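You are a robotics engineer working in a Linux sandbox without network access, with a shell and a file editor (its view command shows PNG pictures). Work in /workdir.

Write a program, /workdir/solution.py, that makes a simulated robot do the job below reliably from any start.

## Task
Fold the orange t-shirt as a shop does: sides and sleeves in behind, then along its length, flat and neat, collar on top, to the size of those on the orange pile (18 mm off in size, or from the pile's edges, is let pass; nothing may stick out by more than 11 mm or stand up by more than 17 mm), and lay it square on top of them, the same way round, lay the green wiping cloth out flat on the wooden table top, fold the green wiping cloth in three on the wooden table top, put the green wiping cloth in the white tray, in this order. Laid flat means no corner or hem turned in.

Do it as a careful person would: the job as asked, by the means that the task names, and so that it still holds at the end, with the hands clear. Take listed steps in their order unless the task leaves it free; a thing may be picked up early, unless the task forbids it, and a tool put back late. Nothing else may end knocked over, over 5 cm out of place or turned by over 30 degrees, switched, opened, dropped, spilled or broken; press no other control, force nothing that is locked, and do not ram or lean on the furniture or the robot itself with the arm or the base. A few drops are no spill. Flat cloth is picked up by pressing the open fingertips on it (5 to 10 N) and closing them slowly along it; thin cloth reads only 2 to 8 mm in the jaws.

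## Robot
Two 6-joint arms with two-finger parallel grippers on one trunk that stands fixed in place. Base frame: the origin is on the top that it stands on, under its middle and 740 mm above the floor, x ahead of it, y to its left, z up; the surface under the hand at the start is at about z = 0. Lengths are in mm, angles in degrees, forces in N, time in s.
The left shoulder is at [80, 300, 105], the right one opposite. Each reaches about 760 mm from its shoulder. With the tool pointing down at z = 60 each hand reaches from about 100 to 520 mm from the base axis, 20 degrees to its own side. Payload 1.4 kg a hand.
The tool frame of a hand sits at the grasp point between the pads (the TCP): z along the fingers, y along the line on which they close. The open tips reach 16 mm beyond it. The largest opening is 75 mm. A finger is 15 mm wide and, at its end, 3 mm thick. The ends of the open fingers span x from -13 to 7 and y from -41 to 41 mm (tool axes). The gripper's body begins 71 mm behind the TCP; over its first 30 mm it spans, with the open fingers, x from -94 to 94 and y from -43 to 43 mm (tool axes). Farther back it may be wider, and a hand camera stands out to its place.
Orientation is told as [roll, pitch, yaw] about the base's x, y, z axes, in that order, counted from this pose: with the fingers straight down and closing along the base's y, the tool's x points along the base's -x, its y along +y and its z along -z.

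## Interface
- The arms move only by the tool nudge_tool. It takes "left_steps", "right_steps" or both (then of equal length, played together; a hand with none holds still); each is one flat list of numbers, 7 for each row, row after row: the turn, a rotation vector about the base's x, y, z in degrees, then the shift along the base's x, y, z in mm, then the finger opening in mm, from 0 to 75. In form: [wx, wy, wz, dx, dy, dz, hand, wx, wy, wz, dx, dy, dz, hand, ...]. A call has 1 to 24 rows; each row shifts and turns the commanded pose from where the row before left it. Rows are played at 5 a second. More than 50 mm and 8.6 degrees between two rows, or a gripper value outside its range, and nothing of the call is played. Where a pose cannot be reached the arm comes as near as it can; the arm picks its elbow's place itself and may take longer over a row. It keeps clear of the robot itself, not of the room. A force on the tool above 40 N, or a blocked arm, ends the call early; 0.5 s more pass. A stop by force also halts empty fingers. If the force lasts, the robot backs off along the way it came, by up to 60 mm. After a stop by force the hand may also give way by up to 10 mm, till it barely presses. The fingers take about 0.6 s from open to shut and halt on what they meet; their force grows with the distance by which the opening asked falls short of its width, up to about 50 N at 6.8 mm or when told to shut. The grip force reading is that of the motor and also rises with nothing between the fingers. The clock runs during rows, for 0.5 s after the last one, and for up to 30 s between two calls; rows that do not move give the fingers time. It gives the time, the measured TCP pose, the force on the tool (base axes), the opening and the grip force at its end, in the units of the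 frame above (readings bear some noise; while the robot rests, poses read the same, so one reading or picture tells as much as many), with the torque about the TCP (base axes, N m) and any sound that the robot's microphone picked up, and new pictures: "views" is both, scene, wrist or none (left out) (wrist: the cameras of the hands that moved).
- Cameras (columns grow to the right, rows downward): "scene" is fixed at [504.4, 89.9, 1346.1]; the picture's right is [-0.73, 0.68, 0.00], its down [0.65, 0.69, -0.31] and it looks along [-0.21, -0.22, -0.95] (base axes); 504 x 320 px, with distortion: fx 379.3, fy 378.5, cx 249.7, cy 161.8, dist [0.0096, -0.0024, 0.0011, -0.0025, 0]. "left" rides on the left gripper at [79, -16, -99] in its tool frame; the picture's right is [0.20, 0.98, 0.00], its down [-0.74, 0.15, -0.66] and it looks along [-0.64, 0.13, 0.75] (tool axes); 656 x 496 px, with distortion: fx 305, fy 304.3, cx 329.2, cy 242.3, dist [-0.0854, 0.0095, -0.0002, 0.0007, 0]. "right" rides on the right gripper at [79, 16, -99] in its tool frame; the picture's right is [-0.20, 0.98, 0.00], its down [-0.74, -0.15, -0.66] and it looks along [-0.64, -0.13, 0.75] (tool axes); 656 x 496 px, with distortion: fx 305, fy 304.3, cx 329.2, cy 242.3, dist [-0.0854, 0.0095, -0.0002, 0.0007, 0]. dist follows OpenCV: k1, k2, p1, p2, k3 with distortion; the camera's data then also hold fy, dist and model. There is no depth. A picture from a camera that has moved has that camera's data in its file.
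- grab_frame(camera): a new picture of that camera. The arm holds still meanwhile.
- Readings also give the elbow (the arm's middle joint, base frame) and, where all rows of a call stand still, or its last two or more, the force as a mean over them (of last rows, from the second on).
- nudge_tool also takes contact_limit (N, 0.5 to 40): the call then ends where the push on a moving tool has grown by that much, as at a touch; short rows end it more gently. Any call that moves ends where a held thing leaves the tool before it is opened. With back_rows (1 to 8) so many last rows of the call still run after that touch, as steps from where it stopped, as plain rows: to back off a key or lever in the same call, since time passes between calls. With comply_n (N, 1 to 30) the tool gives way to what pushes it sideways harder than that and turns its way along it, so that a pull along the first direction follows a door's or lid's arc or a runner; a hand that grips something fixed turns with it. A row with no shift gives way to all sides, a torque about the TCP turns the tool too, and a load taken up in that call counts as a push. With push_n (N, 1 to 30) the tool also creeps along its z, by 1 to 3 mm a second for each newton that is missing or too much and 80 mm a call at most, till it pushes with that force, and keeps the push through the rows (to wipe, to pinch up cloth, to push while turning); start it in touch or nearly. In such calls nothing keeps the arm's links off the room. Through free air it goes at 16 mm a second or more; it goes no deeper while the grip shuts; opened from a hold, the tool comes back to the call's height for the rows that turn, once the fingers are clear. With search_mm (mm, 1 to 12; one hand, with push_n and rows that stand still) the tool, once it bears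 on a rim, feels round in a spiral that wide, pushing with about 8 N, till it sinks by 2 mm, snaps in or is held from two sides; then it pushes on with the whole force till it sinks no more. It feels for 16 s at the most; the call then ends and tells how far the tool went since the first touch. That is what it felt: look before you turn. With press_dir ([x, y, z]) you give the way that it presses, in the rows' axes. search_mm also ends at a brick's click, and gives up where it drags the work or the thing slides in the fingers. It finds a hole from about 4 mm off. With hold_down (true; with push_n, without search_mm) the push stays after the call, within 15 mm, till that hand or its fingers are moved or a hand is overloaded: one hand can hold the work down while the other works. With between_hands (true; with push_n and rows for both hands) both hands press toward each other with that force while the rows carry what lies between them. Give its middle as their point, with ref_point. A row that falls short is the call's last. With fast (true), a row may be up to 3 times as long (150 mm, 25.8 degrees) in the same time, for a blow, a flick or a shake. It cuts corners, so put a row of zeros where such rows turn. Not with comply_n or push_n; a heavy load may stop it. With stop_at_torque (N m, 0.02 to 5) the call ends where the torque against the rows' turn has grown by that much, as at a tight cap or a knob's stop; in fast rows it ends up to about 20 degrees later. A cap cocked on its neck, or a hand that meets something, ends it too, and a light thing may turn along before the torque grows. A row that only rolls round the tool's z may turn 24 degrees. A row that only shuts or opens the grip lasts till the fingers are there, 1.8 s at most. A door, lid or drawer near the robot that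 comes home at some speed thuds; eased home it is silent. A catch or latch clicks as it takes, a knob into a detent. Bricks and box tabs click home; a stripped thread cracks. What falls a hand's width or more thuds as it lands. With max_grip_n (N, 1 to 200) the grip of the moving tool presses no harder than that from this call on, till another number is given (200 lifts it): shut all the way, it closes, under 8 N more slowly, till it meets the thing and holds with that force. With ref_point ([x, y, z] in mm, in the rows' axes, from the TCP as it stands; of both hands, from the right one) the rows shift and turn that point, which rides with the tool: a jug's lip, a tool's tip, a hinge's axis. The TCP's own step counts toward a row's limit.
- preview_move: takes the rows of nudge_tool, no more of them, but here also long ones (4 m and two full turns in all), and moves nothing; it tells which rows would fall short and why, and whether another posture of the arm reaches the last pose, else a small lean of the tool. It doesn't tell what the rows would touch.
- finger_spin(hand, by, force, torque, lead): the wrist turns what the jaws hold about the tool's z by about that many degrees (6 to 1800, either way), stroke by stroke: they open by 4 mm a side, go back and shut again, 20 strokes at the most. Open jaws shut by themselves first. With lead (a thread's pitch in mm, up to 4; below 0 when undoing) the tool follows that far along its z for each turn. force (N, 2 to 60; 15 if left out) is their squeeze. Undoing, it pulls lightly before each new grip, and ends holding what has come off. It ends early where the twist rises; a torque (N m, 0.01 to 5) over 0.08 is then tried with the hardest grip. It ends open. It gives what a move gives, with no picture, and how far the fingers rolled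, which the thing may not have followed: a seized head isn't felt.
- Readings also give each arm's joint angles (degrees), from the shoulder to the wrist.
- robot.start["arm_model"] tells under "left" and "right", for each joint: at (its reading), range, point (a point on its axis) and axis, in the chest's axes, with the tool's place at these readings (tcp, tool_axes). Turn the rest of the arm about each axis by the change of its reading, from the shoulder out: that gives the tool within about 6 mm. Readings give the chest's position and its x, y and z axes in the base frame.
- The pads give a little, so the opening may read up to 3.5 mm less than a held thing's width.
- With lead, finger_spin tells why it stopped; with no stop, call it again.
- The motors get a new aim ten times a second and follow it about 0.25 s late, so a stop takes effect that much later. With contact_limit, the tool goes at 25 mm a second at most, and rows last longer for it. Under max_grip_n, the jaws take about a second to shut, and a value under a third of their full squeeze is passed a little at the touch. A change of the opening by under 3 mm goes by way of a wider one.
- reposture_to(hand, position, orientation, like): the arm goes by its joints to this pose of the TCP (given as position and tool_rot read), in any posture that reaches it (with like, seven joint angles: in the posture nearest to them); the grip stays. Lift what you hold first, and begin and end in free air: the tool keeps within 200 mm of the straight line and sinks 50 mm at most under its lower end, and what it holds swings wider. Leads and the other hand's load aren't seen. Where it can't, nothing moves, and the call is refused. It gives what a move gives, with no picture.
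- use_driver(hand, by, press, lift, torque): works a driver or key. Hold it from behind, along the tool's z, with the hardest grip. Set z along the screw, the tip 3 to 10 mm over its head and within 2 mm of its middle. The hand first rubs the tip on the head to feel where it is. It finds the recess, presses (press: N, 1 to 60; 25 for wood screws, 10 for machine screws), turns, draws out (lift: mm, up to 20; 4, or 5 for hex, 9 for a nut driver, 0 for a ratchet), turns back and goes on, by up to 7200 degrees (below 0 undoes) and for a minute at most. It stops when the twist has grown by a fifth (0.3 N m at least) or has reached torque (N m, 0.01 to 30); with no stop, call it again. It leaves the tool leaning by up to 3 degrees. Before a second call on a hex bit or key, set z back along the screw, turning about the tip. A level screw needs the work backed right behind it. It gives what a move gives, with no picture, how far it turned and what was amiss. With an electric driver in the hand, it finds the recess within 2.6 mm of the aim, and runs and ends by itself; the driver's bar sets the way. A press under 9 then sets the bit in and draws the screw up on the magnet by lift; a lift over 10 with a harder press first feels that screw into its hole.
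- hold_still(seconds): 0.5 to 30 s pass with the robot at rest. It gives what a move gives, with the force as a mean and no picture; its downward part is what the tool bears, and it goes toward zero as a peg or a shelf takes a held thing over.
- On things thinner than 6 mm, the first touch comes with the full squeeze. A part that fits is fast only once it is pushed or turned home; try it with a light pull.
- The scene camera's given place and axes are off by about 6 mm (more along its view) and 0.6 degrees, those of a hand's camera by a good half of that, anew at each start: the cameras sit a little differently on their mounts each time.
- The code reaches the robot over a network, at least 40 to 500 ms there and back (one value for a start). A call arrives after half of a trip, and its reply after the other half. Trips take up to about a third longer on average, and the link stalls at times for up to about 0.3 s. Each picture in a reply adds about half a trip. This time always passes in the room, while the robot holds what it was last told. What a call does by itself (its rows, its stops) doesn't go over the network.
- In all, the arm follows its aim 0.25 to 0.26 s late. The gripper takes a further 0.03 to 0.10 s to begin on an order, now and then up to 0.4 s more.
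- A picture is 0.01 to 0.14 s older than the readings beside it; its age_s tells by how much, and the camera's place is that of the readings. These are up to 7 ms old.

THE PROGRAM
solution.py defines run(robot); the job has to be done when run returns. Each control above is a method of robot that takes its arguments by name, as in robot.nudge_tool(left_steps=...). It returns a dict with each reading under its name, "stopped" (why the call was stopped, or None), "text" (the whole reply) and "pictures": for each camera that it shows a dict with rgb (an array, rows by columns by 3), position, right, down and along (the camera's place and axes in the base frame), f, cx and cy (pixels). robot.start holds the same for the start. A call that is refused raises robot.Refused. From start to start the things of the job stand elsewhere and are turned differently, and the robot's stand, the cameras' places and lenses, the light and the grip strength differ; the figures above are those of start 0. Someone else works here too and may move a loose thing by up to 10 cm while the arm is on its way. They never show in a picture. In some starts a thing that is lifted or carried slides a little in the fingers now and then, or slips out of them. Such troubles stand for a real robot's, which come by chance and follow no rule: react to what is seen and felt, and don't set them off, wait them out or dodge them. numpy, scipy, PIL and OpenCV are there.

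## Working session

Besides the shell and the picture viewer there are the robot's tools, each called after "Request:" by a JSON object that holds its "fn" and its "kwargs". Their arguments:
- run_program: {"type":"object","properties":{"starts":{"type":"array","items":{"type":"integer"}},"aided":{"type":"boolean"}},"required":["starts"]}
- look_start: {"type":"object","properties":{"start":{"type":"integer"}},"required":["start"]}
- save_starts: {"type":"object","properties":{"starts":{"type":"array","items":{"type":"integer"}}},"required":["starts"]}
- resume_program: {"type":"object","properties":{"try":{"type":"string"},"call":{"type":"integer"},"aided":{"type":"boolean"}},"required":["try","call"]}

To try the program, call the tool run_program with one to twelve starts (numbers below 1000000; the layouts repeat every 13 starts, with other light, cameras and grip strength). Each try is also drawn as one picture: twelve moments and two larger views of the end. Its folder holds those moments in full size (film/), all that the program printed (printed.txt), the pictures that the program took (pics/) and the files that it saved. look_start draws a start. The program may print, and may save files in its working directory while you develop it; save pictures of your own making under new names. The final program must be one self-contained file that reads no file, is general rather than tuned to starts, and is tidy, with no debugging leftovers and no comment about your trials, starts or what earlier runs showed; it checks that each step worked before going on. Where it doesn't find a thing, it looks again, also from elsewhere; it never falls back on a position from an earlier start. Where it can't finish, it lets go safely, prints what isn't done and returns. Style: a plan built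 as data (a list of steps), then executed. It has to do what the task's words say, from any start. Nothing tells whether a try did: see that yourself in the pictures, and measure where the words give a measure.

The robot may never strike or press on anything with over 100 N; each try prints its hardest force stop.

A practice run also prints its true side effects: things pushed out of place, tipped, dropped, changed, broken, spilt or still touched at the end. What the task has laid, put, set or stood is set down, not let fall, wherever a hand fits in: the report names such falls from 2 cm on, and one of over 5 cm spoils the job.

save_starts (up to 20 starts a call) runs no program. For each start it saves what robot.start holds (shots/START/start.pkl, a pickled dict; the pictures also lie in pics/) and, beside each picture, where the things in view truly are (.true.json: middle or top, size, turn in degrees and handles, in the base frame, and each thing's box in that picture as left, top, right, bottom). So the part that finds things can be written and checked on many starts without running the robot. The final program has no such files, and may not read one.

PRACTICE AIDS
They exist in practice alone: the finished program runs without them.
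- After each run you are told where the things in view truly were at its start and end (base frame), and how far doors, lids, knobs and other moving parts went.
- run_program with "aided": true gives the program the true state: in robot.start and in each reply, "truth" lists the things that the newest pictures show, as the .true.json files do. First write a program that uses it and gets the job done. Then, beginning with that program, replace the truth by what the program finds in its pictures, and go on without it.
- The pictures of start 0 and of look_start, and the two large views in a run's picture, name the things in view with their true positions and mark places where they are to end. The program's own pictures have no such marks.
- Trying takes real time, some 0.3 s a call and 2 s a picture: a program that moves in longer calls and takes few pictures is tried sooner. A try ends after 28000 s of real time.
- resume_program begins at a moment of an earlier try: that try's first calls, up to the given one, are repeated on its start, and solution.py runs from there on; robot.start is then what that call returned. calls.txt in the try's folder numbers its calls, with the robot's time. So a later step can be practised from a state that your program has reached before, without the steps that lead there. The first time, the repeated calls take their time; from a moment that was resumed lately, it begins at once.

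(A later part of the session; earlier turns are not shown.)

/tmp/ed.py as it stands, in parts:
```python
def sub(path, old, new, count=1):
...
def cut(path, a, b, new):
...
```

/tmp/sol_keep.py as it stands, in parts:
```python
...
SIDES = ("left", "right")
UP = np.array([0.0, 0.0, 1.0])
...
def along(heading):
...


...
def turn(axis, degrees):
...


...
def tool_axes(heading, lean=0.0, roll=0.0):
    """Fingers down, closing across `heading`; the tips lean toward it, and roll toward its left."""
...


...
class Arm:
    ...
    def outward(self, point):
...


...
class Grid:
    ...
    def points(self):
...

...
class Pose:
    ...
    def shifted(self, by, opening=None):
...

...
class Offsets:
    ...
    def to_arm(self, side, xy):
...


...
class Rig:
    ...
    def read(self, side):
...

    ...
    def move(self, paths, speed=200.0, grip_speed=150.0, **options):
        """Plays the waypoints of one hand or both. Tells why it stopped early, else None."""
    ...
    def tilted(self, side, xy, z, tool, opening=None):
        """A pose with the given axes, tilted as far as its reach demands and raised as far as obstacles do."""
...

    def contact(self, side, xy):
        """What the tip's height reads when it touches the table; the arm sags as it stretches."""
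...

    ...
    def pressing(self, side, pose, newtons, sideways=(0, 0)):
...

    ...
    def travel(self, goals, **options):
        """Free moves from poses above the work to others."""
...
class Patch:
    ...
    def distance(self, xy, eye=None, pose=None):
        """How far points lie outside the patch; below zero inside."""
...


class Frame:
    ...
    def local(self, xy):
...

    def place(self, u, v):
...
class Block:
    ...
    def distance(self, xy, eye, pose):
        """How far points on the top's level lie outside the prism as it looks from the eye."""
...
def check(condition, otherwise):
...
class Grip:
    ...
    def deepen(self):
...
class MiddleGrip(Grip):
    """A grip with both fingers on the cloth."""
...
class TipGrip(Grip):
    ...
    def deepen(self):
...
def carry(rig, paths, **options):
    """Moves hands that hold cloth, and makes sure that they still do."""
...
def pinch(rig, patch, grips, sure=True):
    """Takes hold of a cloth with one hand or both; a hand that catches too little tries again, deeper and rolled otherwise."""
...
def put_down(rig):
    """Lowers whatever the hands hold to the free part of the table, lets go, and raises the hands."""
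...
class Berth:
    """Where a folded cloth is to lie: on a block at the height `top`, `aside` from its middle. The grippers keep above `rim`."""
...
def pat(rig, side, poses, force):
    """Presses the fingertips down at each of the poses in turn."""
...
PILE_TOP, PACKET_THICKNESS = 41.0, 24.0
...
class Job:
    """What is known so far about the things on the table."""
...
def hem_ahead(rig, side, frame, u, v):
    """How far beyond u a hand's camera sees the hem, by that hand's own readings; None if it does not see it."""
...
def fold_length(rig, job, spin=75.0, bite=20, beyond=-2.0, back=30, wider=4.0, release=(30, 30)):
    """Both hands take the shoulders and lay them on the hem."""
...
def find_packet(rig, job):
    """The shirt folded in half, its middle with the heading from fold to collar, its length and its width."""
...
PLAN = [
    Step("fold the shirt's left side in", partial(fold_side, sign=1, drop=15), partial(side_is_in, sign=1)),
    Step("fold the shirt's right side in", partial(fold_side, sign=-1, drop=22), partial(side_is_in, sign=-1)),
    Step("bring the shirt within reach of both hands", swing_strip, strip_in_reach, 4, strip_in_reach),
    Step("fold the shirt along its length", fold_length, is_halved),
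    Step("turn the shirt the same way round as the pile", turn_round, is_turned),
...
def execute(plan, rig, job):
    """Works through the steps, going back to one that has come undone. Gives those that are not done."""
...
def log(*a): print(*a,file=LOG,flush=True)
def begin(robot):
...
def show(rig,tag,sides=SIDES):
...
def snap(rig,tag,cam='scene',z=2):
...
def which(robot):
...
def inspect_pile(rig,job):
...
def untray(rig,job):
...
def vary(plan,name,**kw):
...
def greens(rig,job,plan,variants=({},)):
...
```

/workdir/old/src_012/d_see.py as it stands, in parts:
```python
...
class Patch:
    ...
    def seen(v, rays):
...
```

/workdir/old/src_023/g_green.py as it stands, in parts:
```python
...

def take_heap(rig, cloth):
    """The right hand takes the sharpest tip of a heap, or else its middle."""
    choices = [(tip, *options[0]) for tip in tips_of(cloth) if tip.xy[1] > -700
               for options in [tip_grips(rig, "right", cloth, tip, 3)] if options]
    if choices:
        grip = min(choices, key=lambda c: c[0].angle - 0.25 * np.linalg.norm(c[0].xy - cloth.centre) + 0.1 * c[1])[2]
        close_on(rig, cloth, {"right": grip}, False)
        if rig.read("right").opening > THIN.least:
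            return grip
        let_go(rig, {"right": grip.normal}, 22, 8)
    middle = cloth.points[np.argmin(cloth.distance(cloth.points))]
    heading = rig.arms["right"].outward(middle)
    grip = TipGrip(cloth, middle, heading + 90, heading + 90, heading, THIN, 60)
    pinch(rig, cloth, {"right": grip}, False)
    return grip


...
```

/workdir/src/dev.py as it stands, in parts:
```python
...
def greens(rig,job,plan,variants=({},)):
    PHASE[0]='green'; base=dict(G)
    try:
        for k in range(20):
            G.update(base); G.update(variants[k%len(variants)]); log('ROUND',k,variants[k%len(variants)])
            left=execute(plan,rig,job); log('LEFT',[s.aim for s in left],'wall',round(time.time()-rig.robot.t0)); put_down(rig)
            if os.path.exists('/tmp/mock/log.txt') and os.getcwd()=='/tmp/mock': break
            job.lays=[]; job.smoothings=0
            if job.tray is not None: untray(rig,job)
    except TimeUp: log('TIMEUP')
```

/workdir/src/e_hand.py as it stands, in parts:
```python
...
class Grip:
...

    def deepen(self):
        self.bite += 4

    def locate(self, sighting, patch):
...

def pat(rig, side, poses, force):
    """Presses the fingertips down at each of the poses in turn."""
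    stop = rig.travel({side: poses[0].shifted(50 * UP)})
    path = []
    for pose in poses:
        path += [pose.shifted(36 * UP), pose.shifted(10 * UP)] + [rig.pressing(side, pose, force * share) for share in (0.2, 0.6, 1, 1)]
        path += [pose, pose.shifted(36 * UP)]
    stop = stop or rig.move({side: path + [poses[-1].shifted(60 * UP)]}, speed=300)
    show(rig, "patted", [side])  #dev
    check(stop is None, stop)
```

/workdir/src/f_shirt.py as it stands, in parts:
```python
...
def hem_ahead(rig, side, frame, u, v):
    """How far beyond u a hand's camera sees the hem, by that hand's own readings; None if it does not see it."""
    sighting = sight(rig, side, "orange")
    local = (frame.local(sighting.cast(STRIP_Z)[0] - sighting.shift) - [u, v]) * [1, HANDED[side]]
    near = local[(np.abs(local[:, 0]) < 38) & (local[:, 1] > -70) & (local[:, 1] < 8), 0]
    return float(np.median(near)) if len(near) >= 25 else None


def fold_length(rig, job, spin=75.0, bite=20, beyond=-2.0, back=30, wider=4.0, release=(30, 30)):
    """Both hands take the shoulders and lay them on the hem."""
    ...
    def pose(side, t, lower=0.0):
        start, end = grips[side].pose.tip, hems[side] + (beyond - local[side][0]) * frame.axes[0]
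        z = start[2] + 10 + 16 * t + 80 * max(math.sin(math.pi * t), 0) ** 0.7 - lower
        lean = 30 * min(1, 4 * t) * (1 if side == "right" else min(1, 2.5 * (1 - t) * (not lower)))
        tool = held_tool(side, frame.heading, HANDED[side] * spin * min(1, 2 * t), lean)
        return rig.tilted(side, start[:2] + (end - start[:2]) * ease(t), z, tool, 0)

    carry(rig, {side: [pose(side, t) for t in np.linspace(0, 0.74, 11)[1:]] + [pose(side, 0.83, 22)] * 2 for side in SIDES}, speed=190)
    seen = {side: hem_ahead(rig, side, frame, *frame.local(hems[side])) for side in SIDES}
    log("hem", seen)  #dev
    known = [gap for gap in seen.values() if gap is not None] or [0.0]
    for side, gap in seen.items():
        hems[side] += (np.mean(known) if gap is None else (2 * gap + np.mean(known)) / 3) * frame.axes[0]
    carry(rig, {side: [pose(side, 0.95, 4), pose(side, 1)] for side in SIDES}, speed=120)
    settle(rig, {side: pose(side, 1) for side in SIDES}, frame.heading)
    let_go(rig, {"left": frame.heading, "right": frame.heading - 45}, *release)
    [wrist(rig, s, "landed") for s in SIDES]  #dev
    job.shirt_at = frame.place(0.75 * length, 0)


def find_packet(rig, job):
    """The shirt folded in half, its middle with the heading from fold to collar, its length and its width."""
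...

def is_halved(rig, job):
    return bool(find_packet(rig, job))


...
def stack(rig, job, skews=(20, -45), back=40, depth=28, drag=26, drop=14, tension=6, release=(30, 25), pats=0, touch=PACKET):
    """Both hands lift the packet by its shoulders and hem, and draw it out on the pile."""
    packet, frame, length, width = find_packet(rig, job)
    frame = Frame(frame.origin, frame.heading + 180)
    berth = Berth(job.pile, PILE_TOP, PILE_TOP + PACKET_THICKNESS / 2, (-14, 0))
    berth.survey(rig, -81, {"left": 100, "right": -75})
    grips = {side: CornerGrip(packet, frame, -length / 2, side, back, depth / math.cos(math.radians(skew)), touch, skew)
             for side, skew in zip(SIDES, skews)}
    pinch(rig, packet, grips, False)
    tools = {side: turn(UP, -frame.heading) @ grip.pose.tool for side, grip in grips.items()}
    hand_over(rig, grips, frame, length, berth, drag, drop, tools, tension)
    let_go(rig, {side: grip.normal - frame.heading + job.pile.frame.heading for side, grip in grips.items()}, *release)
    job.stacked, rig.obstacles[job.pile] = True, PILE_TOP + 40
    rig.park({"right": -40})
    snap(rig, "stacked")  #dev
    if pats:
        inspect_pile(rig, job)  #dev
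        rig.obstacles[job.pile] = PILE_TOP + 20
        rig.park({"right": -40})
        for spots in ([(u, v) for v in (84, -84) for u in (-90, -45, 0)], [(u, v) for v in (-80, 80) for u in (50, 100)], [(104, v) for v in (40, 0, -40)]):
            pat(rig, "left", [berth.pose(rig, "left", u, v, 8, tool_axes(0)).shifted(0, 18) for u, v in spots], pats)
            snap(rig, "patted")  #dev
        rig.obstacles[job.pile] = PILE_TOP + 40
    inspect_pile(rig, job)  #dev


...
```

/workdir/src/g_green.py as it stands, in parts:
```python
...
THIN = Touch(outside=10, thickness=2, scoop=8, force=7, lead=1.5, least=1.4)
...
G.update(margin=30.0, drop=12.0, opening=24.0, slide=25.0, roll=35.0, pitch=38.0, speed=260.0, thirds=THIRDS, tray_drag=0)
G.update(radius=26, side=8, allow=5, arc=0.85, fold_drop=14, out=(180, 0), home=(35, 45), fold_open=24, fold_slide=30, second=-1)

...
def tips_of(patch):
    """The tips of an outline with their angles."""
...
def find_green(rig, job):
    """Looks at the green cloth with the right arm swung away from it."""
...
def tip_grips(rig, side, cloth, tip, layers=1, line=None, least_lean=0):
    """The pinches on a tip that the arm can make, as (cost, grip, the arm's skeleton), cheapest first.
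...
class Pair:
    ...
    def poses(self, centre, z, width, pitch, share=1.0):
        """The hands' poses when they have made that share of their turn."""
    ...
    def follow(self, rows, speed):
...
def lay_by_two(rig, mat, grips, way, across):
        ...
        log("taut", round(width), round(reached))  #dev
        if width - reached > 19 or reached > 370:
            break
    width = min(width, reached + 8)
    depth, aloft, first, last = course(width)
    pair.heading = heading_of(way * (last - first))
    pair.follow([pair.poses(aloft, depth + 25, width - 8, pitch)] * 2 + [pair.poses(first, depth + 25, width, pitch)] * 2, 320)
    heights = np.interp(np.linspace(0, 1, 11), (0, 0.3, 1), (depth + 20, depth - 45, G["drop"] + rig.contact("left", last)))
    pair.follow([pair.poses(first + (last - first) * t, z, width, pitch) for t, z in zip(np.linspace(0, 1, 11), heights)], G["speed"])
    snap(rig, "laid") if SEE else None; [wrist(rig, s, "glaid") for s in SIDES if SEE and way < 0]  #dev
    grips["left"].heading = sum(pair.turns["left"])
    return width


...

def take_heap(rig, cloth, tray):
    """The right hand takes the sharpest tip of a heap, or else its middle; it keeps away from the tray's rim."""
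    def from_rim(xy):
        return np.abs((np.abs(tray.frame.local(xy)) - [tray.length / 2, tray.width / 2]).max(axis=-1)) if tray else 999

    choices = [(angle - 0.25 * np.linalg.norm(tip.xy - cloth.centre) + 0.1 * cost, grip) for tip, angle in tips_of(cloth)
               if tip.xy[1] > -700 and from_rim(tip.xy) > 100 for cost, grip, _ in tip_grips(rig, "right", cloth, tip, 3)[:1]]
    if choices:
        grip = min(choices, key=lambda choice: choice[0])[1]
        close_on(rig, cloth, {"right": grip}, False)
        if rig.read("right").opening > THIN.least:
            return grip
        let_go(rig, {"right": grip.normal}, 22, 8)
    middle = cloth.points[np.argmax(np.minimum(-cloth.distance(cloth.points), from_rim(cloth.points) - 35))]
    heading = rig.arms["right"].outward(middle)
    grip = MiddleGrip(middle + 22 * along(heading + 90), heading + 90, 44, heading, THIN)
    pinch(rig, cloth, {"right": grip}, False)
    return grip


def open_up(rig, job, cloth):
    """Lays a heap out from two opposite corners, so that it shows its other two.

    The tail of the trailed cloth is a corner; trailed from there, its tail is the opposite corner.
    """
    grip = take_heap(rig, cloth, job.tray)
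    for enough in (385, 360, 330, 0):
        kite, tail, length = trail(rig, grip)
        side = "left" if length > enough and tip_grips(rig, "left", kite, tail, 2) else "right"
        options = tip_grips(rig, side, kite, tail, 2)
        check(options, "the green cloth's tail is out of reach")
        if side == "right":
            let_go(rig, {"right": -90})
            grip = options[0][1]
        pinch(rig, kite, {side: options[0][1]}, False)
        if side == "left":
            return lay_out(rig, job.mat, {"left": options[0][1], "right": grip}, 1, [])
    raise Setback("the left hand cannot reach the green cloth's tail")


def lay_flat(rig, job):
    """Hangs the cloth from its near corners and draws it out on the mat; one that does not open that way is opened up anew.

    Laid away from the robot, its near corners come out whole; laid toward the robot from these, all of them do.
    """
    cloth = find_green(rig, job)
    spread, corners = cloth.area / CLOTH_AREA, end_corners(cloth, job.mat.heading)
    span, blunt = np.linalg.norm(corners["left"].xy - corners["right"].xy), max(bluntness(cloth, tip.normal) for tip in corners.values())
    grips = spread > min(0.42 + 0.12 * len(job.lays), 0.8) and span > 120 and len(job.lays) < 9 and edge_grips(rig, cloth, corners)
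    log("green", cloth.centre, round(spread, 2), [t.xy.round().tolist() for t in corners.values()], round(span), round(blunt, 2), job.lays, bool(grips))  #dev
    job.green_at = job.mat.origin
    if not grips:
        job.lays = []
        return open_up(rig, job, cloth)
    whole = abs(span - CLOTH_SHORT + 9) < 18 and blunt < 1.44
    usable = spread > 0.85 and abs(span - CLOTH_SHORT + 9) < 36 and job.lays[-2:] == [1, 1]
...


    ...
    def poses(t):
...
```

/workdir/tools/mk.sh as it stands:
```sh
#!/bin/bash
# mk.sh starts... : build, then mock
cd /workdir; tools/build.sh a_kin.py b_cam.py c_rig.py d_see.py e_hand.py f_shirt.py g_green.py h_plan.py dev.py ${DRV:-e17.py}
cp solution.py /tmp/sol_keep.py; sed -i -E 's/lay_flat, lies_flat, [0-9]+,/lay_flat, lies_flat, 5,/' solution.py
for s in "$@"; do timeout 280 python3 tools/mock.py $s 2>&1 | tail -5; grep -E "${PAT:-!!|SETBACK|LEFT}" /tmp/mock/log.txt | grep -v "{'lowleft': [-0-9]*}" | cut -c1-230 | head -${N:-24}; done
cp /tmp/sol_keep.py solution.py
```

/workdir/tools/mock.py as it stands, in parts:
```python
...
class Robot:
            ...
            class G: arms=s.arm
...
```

```bash
cd /workdir; cp -r src old/src_025; cat > /tmp/p1.py <<'E'
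exec(open('/tmp/ed.py').read())
# bolder retries on tips
sub(g,'G.update(radius=26, side=8, allow=5, arc=0.85, fold_drop=14, out=(180, 0), home=(35, 45), fold_open=24, fold_slide=30, second=-1)',
      'G.update(radius=26, side=8, allow=3, arc=0.85, fold_drop=14, out=(180, 0), home=(35, 0), fold_open=24, fold_slide=30, fade=0)')
sub(e,'''    def deepen(self):
        self.margin += 3
''','''    def deepen(self):
        self.tip, self.margin = self.tip - 7 * along(self.pointing), self.margin + 5
''')
# pats
cut(e,'def pat(rig, side, poses, force):',None,'') if False else None
s=open(e).read(); i=s.index('def pat(rig')
s=s[:i]+'''def pat(rig, side, poses, force):
    """Presses the fingertips straight down at each of the poses in turn."""
    path = []
    for pose in poses:
        above = pose.shifted(75 * UP)
        path += [above, above, pose.shifted(22 * UP)] + [rig.pressing(side, pose, force * share) for share in (0, 0.4, 1, 1, 0.3)]
        path += [pose.shifted(12 * UP), above, above]
    stop = rig.travel({side: path[0]}) or rig.move({side: path[1:]}, speed=350)
    show(rig, "patted", [side])  #dev
    check(stop is None, stop)
'''
open(e,'w').write(s)
# hem
sub(f,"near = local[(np.abs(local[:, 0]) < 38) & (local[:, 1] > -70) & (local[:, 1] < 8), 0]","near = local[(local[:, 0] > -38) & (local[:, 0] < 110) & (local[:, 1] > -80) & (local[:, 1] < 8), 0]")
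sub(f,'''    seen = {side: hem_ahead(rig, side, frame, *frame.local(hems[side])) for side in SIDES}
    log("hem", seen)  #dev
    known = [gap for gap in seen.values() if gap is not None] or [0.0]
    for side, gap in seen.items():
        hems[side] += (np.mean(known) if gap is None else (2 * gap + np.mean(known)) / 3) * frame.axes[0]
''','''    for limit in (24, 18):
        gaps = {side: hem_ahead(rig, side, frame, *frame.local(hems[side])) for side in SIDES}
        log("hem", gaps)  #dev
        for side, gap in gaps.items():
            hems[side] += np.clip(0.9 * gap, -limit, limit) * frame.axes[0]
        if max(map(abs, gaps.values())) < limit:
            break
        carry(rig, {side: [pose(side, 0.83, 22)] * 2 for side in SIDES}, speed=120)
''')
sub(f,'''by that hand's own readings; None if it does not see it."""''','''by that hand's own readings; 0 if it does not see it."""''')
sub(f,"if len(near) >= 25 else None\n\n\ndef fold_length(rig, job, spin=75.0, bite=20, beyond=-2.0,","if len(near) >= 25 else 0.0\n\n\ndef fold_length(rig, job, crease=14, spin=75.0, bite=20, beyond=2.0,")
sub(f,'''    job.shirt_at = frame.place(0.75 * length, 0)
''','''    job.shirt_at = frame.place(0.75 * length, 0)
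    if crease:
        press_fold(rig, job, crease)
''')
sub(f,'''def is_halved(rig, job):''','''def press_fold(rig, job, force):
    """Creases the corners of the packet's fold, where it bulges most."""
    _, frame, length, _ = find_packet(rig, job)
    spots = [rig.offsets.to_arm("right", frame.place(u - length / 2, v)) for u, v in ((42, -76), (18, -74), (18, 74), (42, 76))]
    pat(rig, "right", [rig.tilted("right", xy, 6 + rig.contact("right", xy), tool_axes(frame.heading), 20) for xy in spots], force)


def is_halved(rig, job):''')
sub(f,"berth = Berth(job.pile, PILE_TOP, PILE_TOP + PACKET_THICKNESS / 2, (-14, 0))","berth = Berth(job.pile, PILE_TOP, PILE_TOP + PACKET_THICKNESS / 2, (-16, -5))")
s=open(f).read(); i=s.index('        inspect_pile(rig, job)  #dev\n        rig.obstacles'); j=s.index('        rig.obstacles[job.pile] = PILE_TOP + 40\n    inspect_pile')
s=s[:i]+'''        rig.obstacles[job.pile] = PILE_TOP + 20
        for spots in ([(108, 78), (108, -70)], [(-68, -74), (-68, 84)]):
            pat(rig, "left", [berth.pose(rig, "left", u, v, 8, tool_axes(0)).shifted(0, 20) for u, v in spots], pats)
            snap(rig, "patted")  #dev
'''+s[j:]
open(f,'w').write(s)
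# fetch
sub(g,'''def take_heap(rig, cloth, tray):
    """The right hand takes the sharpest tip of a heap, or else its middle; it keeps away from the tray's rim."""
    def from_rim(xy):
        return np.abs((np.abs(tray.frame.local(xy)) - [tray.length / 2, tray.width / 2]).max(axis=-1)) if tray else 999

    choices = [(angle - 0.25 * np.linalg.norm(tip.xy - cloth.centre) + 0.1 * cost, grip) for tip, angle in tips_of(cloth)
               if tip.xy[1] > -700 and from_rim(tip.xy) > 100 for cost, grip, _ in tip_grips(rig, "right", cloth, tip, 3)[:1]]
''','''def take_middle(rig, side, cloth, tray):
    """Takes a cloth where it is farthest from its own edges and from the tray's rim."""
    from_rim = np.abs((np.abs(tray.frame.local(cloth.points)) - [tray.length / 2, tray.width / 2]).max(axis=1)) if tray else 999
    middle = cloth.points[np.argmax(np.minimum(-cloth.distance(cloth.points), from_rim - 35))]
    heading = rig.arms[side].outward(middle)
    grip = MiddleGrip(middle + 22 * along(heading + 90), heading + 90, 44, heading, THIN)
    pinch(rig, cloth, {side: grip}, False)
    return grip


def take_heap(rig, cloth):
    """The right hand takes the sharpest tip of a heap, or else its middle."""
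    choices = [(angle - 0.25 * np.linalg.norm(tip.xy - cloth.centre) + 0.1 * cost, grip) for tip, angle in tips_of(cloth)
               if tip.xy[1] > -700 for cost, grip, _ in tip_grips(rig, "right", cloth, tip, 3)[:1]]
''')
s=open(g).read(); i=s.index('    middle = cloth.points[np.argmax(np.minimum(-cloth.distance(cloth.points), from_rim(cloth'); j=s.index('\n\ndef open_up')
s=s[:i]+'    return take_middle(rig, "right", cloth, None)\n'+s[j:]
open(g,'w').write(s)
sub(g,'take_heap(rig, cloth, job.tray)','take_heap(rig, cloth)')
sub(g,'''    cloth = find_green(rig, job)
    spread, corners =''','''    cloth = find_green(rig, job)
    if cloth.centre[1] > -20:
        take_middle(rig, "left", cloth, job.tray)
        return put_down(rig)
    spread, corners =''')
sub(g,'''    pair.follow([pair.poses(first + (last - first) * t, z, width, pitch) for''','''    pair.follow([pair.poses(first + (last - first) * t, z, width, pitch * (1 - G["fade"] * (way > 0) * t * t)) for''')
sub(d,"            if job.tray is not None: untray(rig,job)\n","")
E
python /tmp/p1.py; cat /tmp/ed.py; cat > src/e18.py <<'E'


def run(robot):
    rig=begin(robot); n=which(robot); job=Job(); BUDGET[0]=2750
    k=[0,2,14,16,17,18,32,33,21,22,23,24].index(n) if n in [0,2,14,16,17,18,32,33,21,22,23,24] else n
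    V=dict(pats=(8,12)[k%2]); C=dict(crease=(12,20)[k//2%2])
    plan=vary(vary(PLAN,'stack',**V),'fold_length',**C); log('VARIANT',V,C)
    left=execute(plan[:6],rig,job); log('LEFT',[s.aim for s in left],'wall',round(time.time()-rig.robot.t0)); put_down(rig)
    if left and not job.stacked: return
    greens(rig,job,PLAN[6:],[dict(fade=k%2),dict(fade=1-k%2)])
E
sed -n 1,80p tools/mock.py; DRV=e18.py tools/mk.sh 0 3
```

```text
def sub(path, old, new, count=1):
    s=open(path).read(); assert old in s, (path, old[:60]); open(path,'w').write(s.replace(old,new,count))
def cut(path, a, b, new):
    s=open(path).read(); i=s.index(a); j=s.index(b,i) if b else len(s); open(path,'w').write(s[:i]+new+s[j:])
c,e,f,g,h,d=('/workdir/src/'+n+'.py' for n in 'c_rig e_hand f_shirt g_green h_plan dev'.split()); m='/workdir/tools/mock.py'
"""kinematic mock: python3 tools/mock.py START ; cloth states are scripted by step name"""
import sys,os,pickle,json,numpy as np,cv2,time
os.makedirs('/tmp/mock',exist_ok=True); os.chdir('/tmp/mock'); os.system('rm -f /tmp/mock/*')
S={}; exec(open('/workdir/solution.py').read(),S); globals().update({k:v for k,v in S.items() if not k.startswith('__')})
n=int(sys.argv[1]); start=pickle.load(open(f'/workdir/shots/{n}/start.pkl','rb')); TT=json.load(open(f'/workdir/shots/{n}/pics/000_scene.true.json'))['things']
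T={t['name']:t for t in sorted(TT,key=lambda t:t.get('centre',[0,0,0])[2])}
HALF=np.array([(3,0),(0,30),(-11,60),(1,82),(11,113),(37,170),(88,257),(106,278),(203,222),(197,184),(484,182)],float)
mir=lambda h:np.vstack([h,h[::-1]*[1,-1]]); put=lambda F,p:F.origin+np.array(p,float)@F.axes
neck=np.array(T['orange t-shirt']['neck'][:2]); F0=Frame(neck,0)
STRIP=np.array([(3,0),(-11,60),(8,100),(484,102)],float); box=lambda a,b:[(-a/2,-b/2),(-a/2,b/2),(a/2,b/2),(a/2,-b/2)]
P=T['folded orange t-shirt']; PF=Frame(P['centre'][:2],P['yaw']-90); W=T['white tray']; WF=Frame(W['centre'][:2],W['yaw'])
gc=np.array(T['green wiping cloth']['centre'][:2])
class World:
    shirt=put(F0,mir(HALF)); green=gc+np.array([(-125,10),(-40,70),(50,60),(85,-35),(20,-105),(-35,-65)]); F=F0; gz=3; sz=3; k=0
w=World()
def render(cam):
    c=Camera(cam); im=np.zeros(c.rgb.shape,np.uint8); im[:]=(170,140,100)
    def poly(p,z,col,z0=None):
        p=np.vstack([np.linspace(a,b,12) for a,b in zip(p,np.roll(p,-1,0))])
        q=c.project(np.column_stack([p,np.full(len(p),z)]))
        if z0 is not None: q=np.vstack([q,c.project(np.column_stack([p,np.full(len(p),z0)]))])
        q=q[q[:,0]>-5000]
        if len(q)>2:
            q=(q*16).astype(np.int32); cv2.fillPoly(im,[cv2.convexHull(q) if z0 is not None else q],col,shift=4)
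    poly(put(WF,box(310,180)),25,(190,188,182),0); poly(put(PF,mir(np.array(PILE_OUTLINE,float))),33,(180,90,35),6)
    if w.shirt is not None: poly(w.shirt,w.sz,(200,112,58))
    poly(w.green,w.gz,(50,110,75)); return dict(cam,rgb=cv2.GaussianBlur(im,(0,0),.7))
class Robot:
    class Refused(Exception): pass
    def __init__(s):
        s.start=start; s.r={k:v for k,v in start.items() if k!='pictures'}; s.r['stopped']=None; s.r['text']=''
        s.arm={d:Arm(d,start) for d in SIDES}; s.tcp={d:np.array(start[d+'_position']) for d in SIDES}; s.w={d:75 for d in SIDES}
        s.R={d:Rotation.from_euler('xyz',start[d+'_tool_rot'],degrees=True).as_matrix()@FINGERS_DOWN for d in SIDES}; s.worst={}
    def slack(s):
        v=s.tcp['left']+s.R['left']@TIP-s.tcp['right']-s.R['right']@TIP; L=where('lay_by_two'); lim=190 if not L else 390 if not L['across'] else 330 if L['pair'].width>290 else 190
        return unit(v)*max(np.linalg.norm(v)-lim,0) if where('lay_by_two') and max(s.w.values())<1 and s.tcp['right'][2]>150 else 0
    def out(s):
        for d in SIDES:
            tcp=s.tcp[d].copy(); tcp[2]+=max(0,2-(tcp+s.R[d]@TIP)[2])
            s.r[d+'_position']=tcp+(s.slack() if d=='right' else 0); s.r[d+'_tool_rot']=Rotation.from_matrix(s.R[d]@FINGERS_DOWN).as_euler('xyz',degrees=True); s.r[d+'_grip_width']=max(s.w[d],4.5)
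        return dict(s.r)
    def nudge_tool(s,left_steps=None,right_steps=None,fast=False,**kw):
        st={d:np.reshape(v,(-1,7)) for d,v in (('left',left_steps),('right',right_steps)) if v}; N=len(next(iter(st.values()))); assert N<=24; msg={}
        was=getattr(s,'pin',False)
        for k in range(N):
            for d,t in st.items():
                r=t[k]; f=3 if fast else 1; assert np.linalg.norm(r[:3])<=8.6*f and np.linalg.norm(r[3:6])<=50*f,(d,k,r)
                s.tcp[d]=s.tcp[d]+r[3:6]; s.R[d]=Rotation.from_rotvec(r[:3],degrees=True).as_matrix()@s.R[d]; s.w[d]=r[6]
                p=Pose(s.tcp[d]+s.R[d]@TIP,s.R[d]); q,m=s.arm[d].solve(p.tip,p.tool)
                if m<.5 or abs(q[5])>118: msg['limit'+d]=(q.round(),round(m))
                if clearance(p)<12: msg['low'+d]=round(clearance(p))
                pts=p.tcp+HULL@p.tool.T; ins=(np.abs(PF.local(pts[:,:2]))<[125,110]).all(1)
                if p.tip[2]<120 and where('follow') and d=='left' and k==N-1 and p.tip[2]>34: msg['raised']=p.tip.round().tolist()
                if ins.any() and pts[ins,2].min()<(72 if w.shirt is None else 45): msg['pile'+d]=(round(pts[ins,2].min()),p.tip.round().tolist(),PF.local(pts[ins,:2])[np.argmin(pts[ins,2])].round().tolist())
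            if pts[:,1].max()>440: msg['wall']=round(pts[:,1].max())
            class G: arms=s.arm
            g=spatial.distance.cdist(*[Rig.skeleton(G,d,Pose(s.tcp[d]+s.R[d]@TIP,s.R[d])) for d in SIDES]).min()
            if g<118 and g<msg.get('gap',999): msg['gap']=round(g); msg['at']=[(s.tcp[d]+s.R[d]@TIP).round().tolist() for d in SIDES]+[s.R['left'][:,2].round(2).tolist()]
        if msg: S['log']('   !!',msg)
        s.r['clock']+=N*.2+.7
        script(s)
        return s.out()
    def reposture_to(s,**kw): return s.out()
    def grab_frame(s,camera):
        cam=dict(start['pictures'][camera]); r=s.out()
        if camera in SIDES:
            g=1 if camera=='right' else -1; R=s.R[camera]
            cam['position']=r[camera+'_position']+R@[79,16*g,-99]; cam['right']=R@[-0.2028*g,0.9792,0]; cam['down']=R@[-0.7390,-0.1531*g,-0.6561]; cam['along']=R@[-0.6425,-0.1331*g,0.7547]
        r['pictures']={camera:render(cam)}; return r
def where(name):
    f=sys._getframe()
    while f:
        if f.f_code.co_name==name: return f.f_locals
        f=f.f_back
def script(r):
    MAT=where('execute')['job'].mat if where('execute') and where('execute')['job'].pile.pose is not None else None
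    L=where('fold_side')
    if L and where('carry'): w.shirt=put(F0,np.vstack([STRIP,(HALF if L['sign']>0 else STRIP)[::-1]*[1,-1]]))
    L=where('swing_strip')
    if L: G=L['goal']; w.F=Frame(G.place(11,0),G.heading); w.shirt=put(w.F,mir(STRIP)); w.sz=9
built
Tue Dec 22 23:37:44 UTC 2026
clock 332.6 cpu 15.547763279
LEFT [] wall 7
   !! {'gap': 117, 'at': [[247.0, -162.0, -15.0], [271.0, -364.0, -3.0], [0.07, -0.18, -0.98]]}
   !! {'gap': 116, 'at': [[252.0, -158.0, -20.0], [276.0, -364.0, -4.0], [0.08, -0.16, -0.98]]}
   !! {'gap': 104, 'at': [[252.0, -131.0, 21.0], [274.0, -333.0, 21.0], [0.03, -0.07, -1.0]]}
   !! {'gap': 105, 'at': [[251.0, -131.0, 22.0], [273.0, -333.0, 21.0], [0.03, -0.07, -1.0]]}
LEFT [] wall 14
clock 335.50000000000006 cpu 17.469153862000002
   !! {'pileleft': (36, [559.0, 46.0, -22.0], [-82.0, -6.0])}
LEFT [] wall 8
   !! {'raised': [535.0, -127.0, 49.0]}
   !! {'raised': [642.0, -147.0, 61.0]}
   !! {'gap': 103, 'at': [[258.0, -133.0, 21.0], [267.0, -333.0, 21.0], [0.03, -0.07, -1.0]]}
   !! {'gap': 103, 'at': [[258.0, -133.0, 22.0], [267.0, -334.0, 21.0], [0.03, -0.07, -1.0]]}
LEFT [] wall 15
```

```bash
cd /workdir; for p in 12 20; do sed -i -E "s/home=\([0-9]+, [0-9]+\)/home=(90, $p)/" src/g_green.py; echo "p=$p"; DRV=e18.py tools/mk.sh 0 7 | grep -v pile; done
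```

```text
p=12
built
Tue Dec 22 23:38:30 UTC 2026
clock 332.6 cpu 17.505993453
LEFT [] wall 8
   !! {'gap': 117, 'at': [[247.0, -162.0, -15.0], [271.0, -364.0, -3.0], [0.07, -0.18, -0.98]]}
   !! {'gap': 116, 'at': [[252.0, -158.0, -20.0], [276.0, -364.0, -4.0], [0.08, -0.16, -0.98]]}
LEFT [] wall 16
clock 337.7 cpu 19.462002757
LEFT [] wall 10
LEFT [] wall 19
p=20
built
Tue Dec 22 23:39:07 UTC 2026
clock 332.6 cpu 18.657226387999998
LEFT [] wall 10
   !! {'gap': 117, 'at': [[247.0, -162.0, -15.0], [271.0, -364.0, -3.0], [0.07, -0.18, -0.98]]}
   !! {'gap': 116, 'at': [[252.0, -158.0, -20.0], [276.0, -364.0, -4.0], [0.08, -0.16, -0.98]]}
LEFT [] wall 18
clock 337.7 cpu 19.544980057
LEFT [] wall 10
LEFT [] wall 19
```

```bash
cd /workdir; sed -i -E "s/home=\([0-9]+, [0-9]+\)/home=(90, 12)/" src/g_green.py; tools/build.sh a_kin.py b_cam.py c_rig.py d_see.py e_hand.py f_shirt.py g_green.py h_plan.py dev.py e18.py; cp -r src old/src_026
```

```text
built
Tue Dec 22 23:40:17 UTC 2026
```

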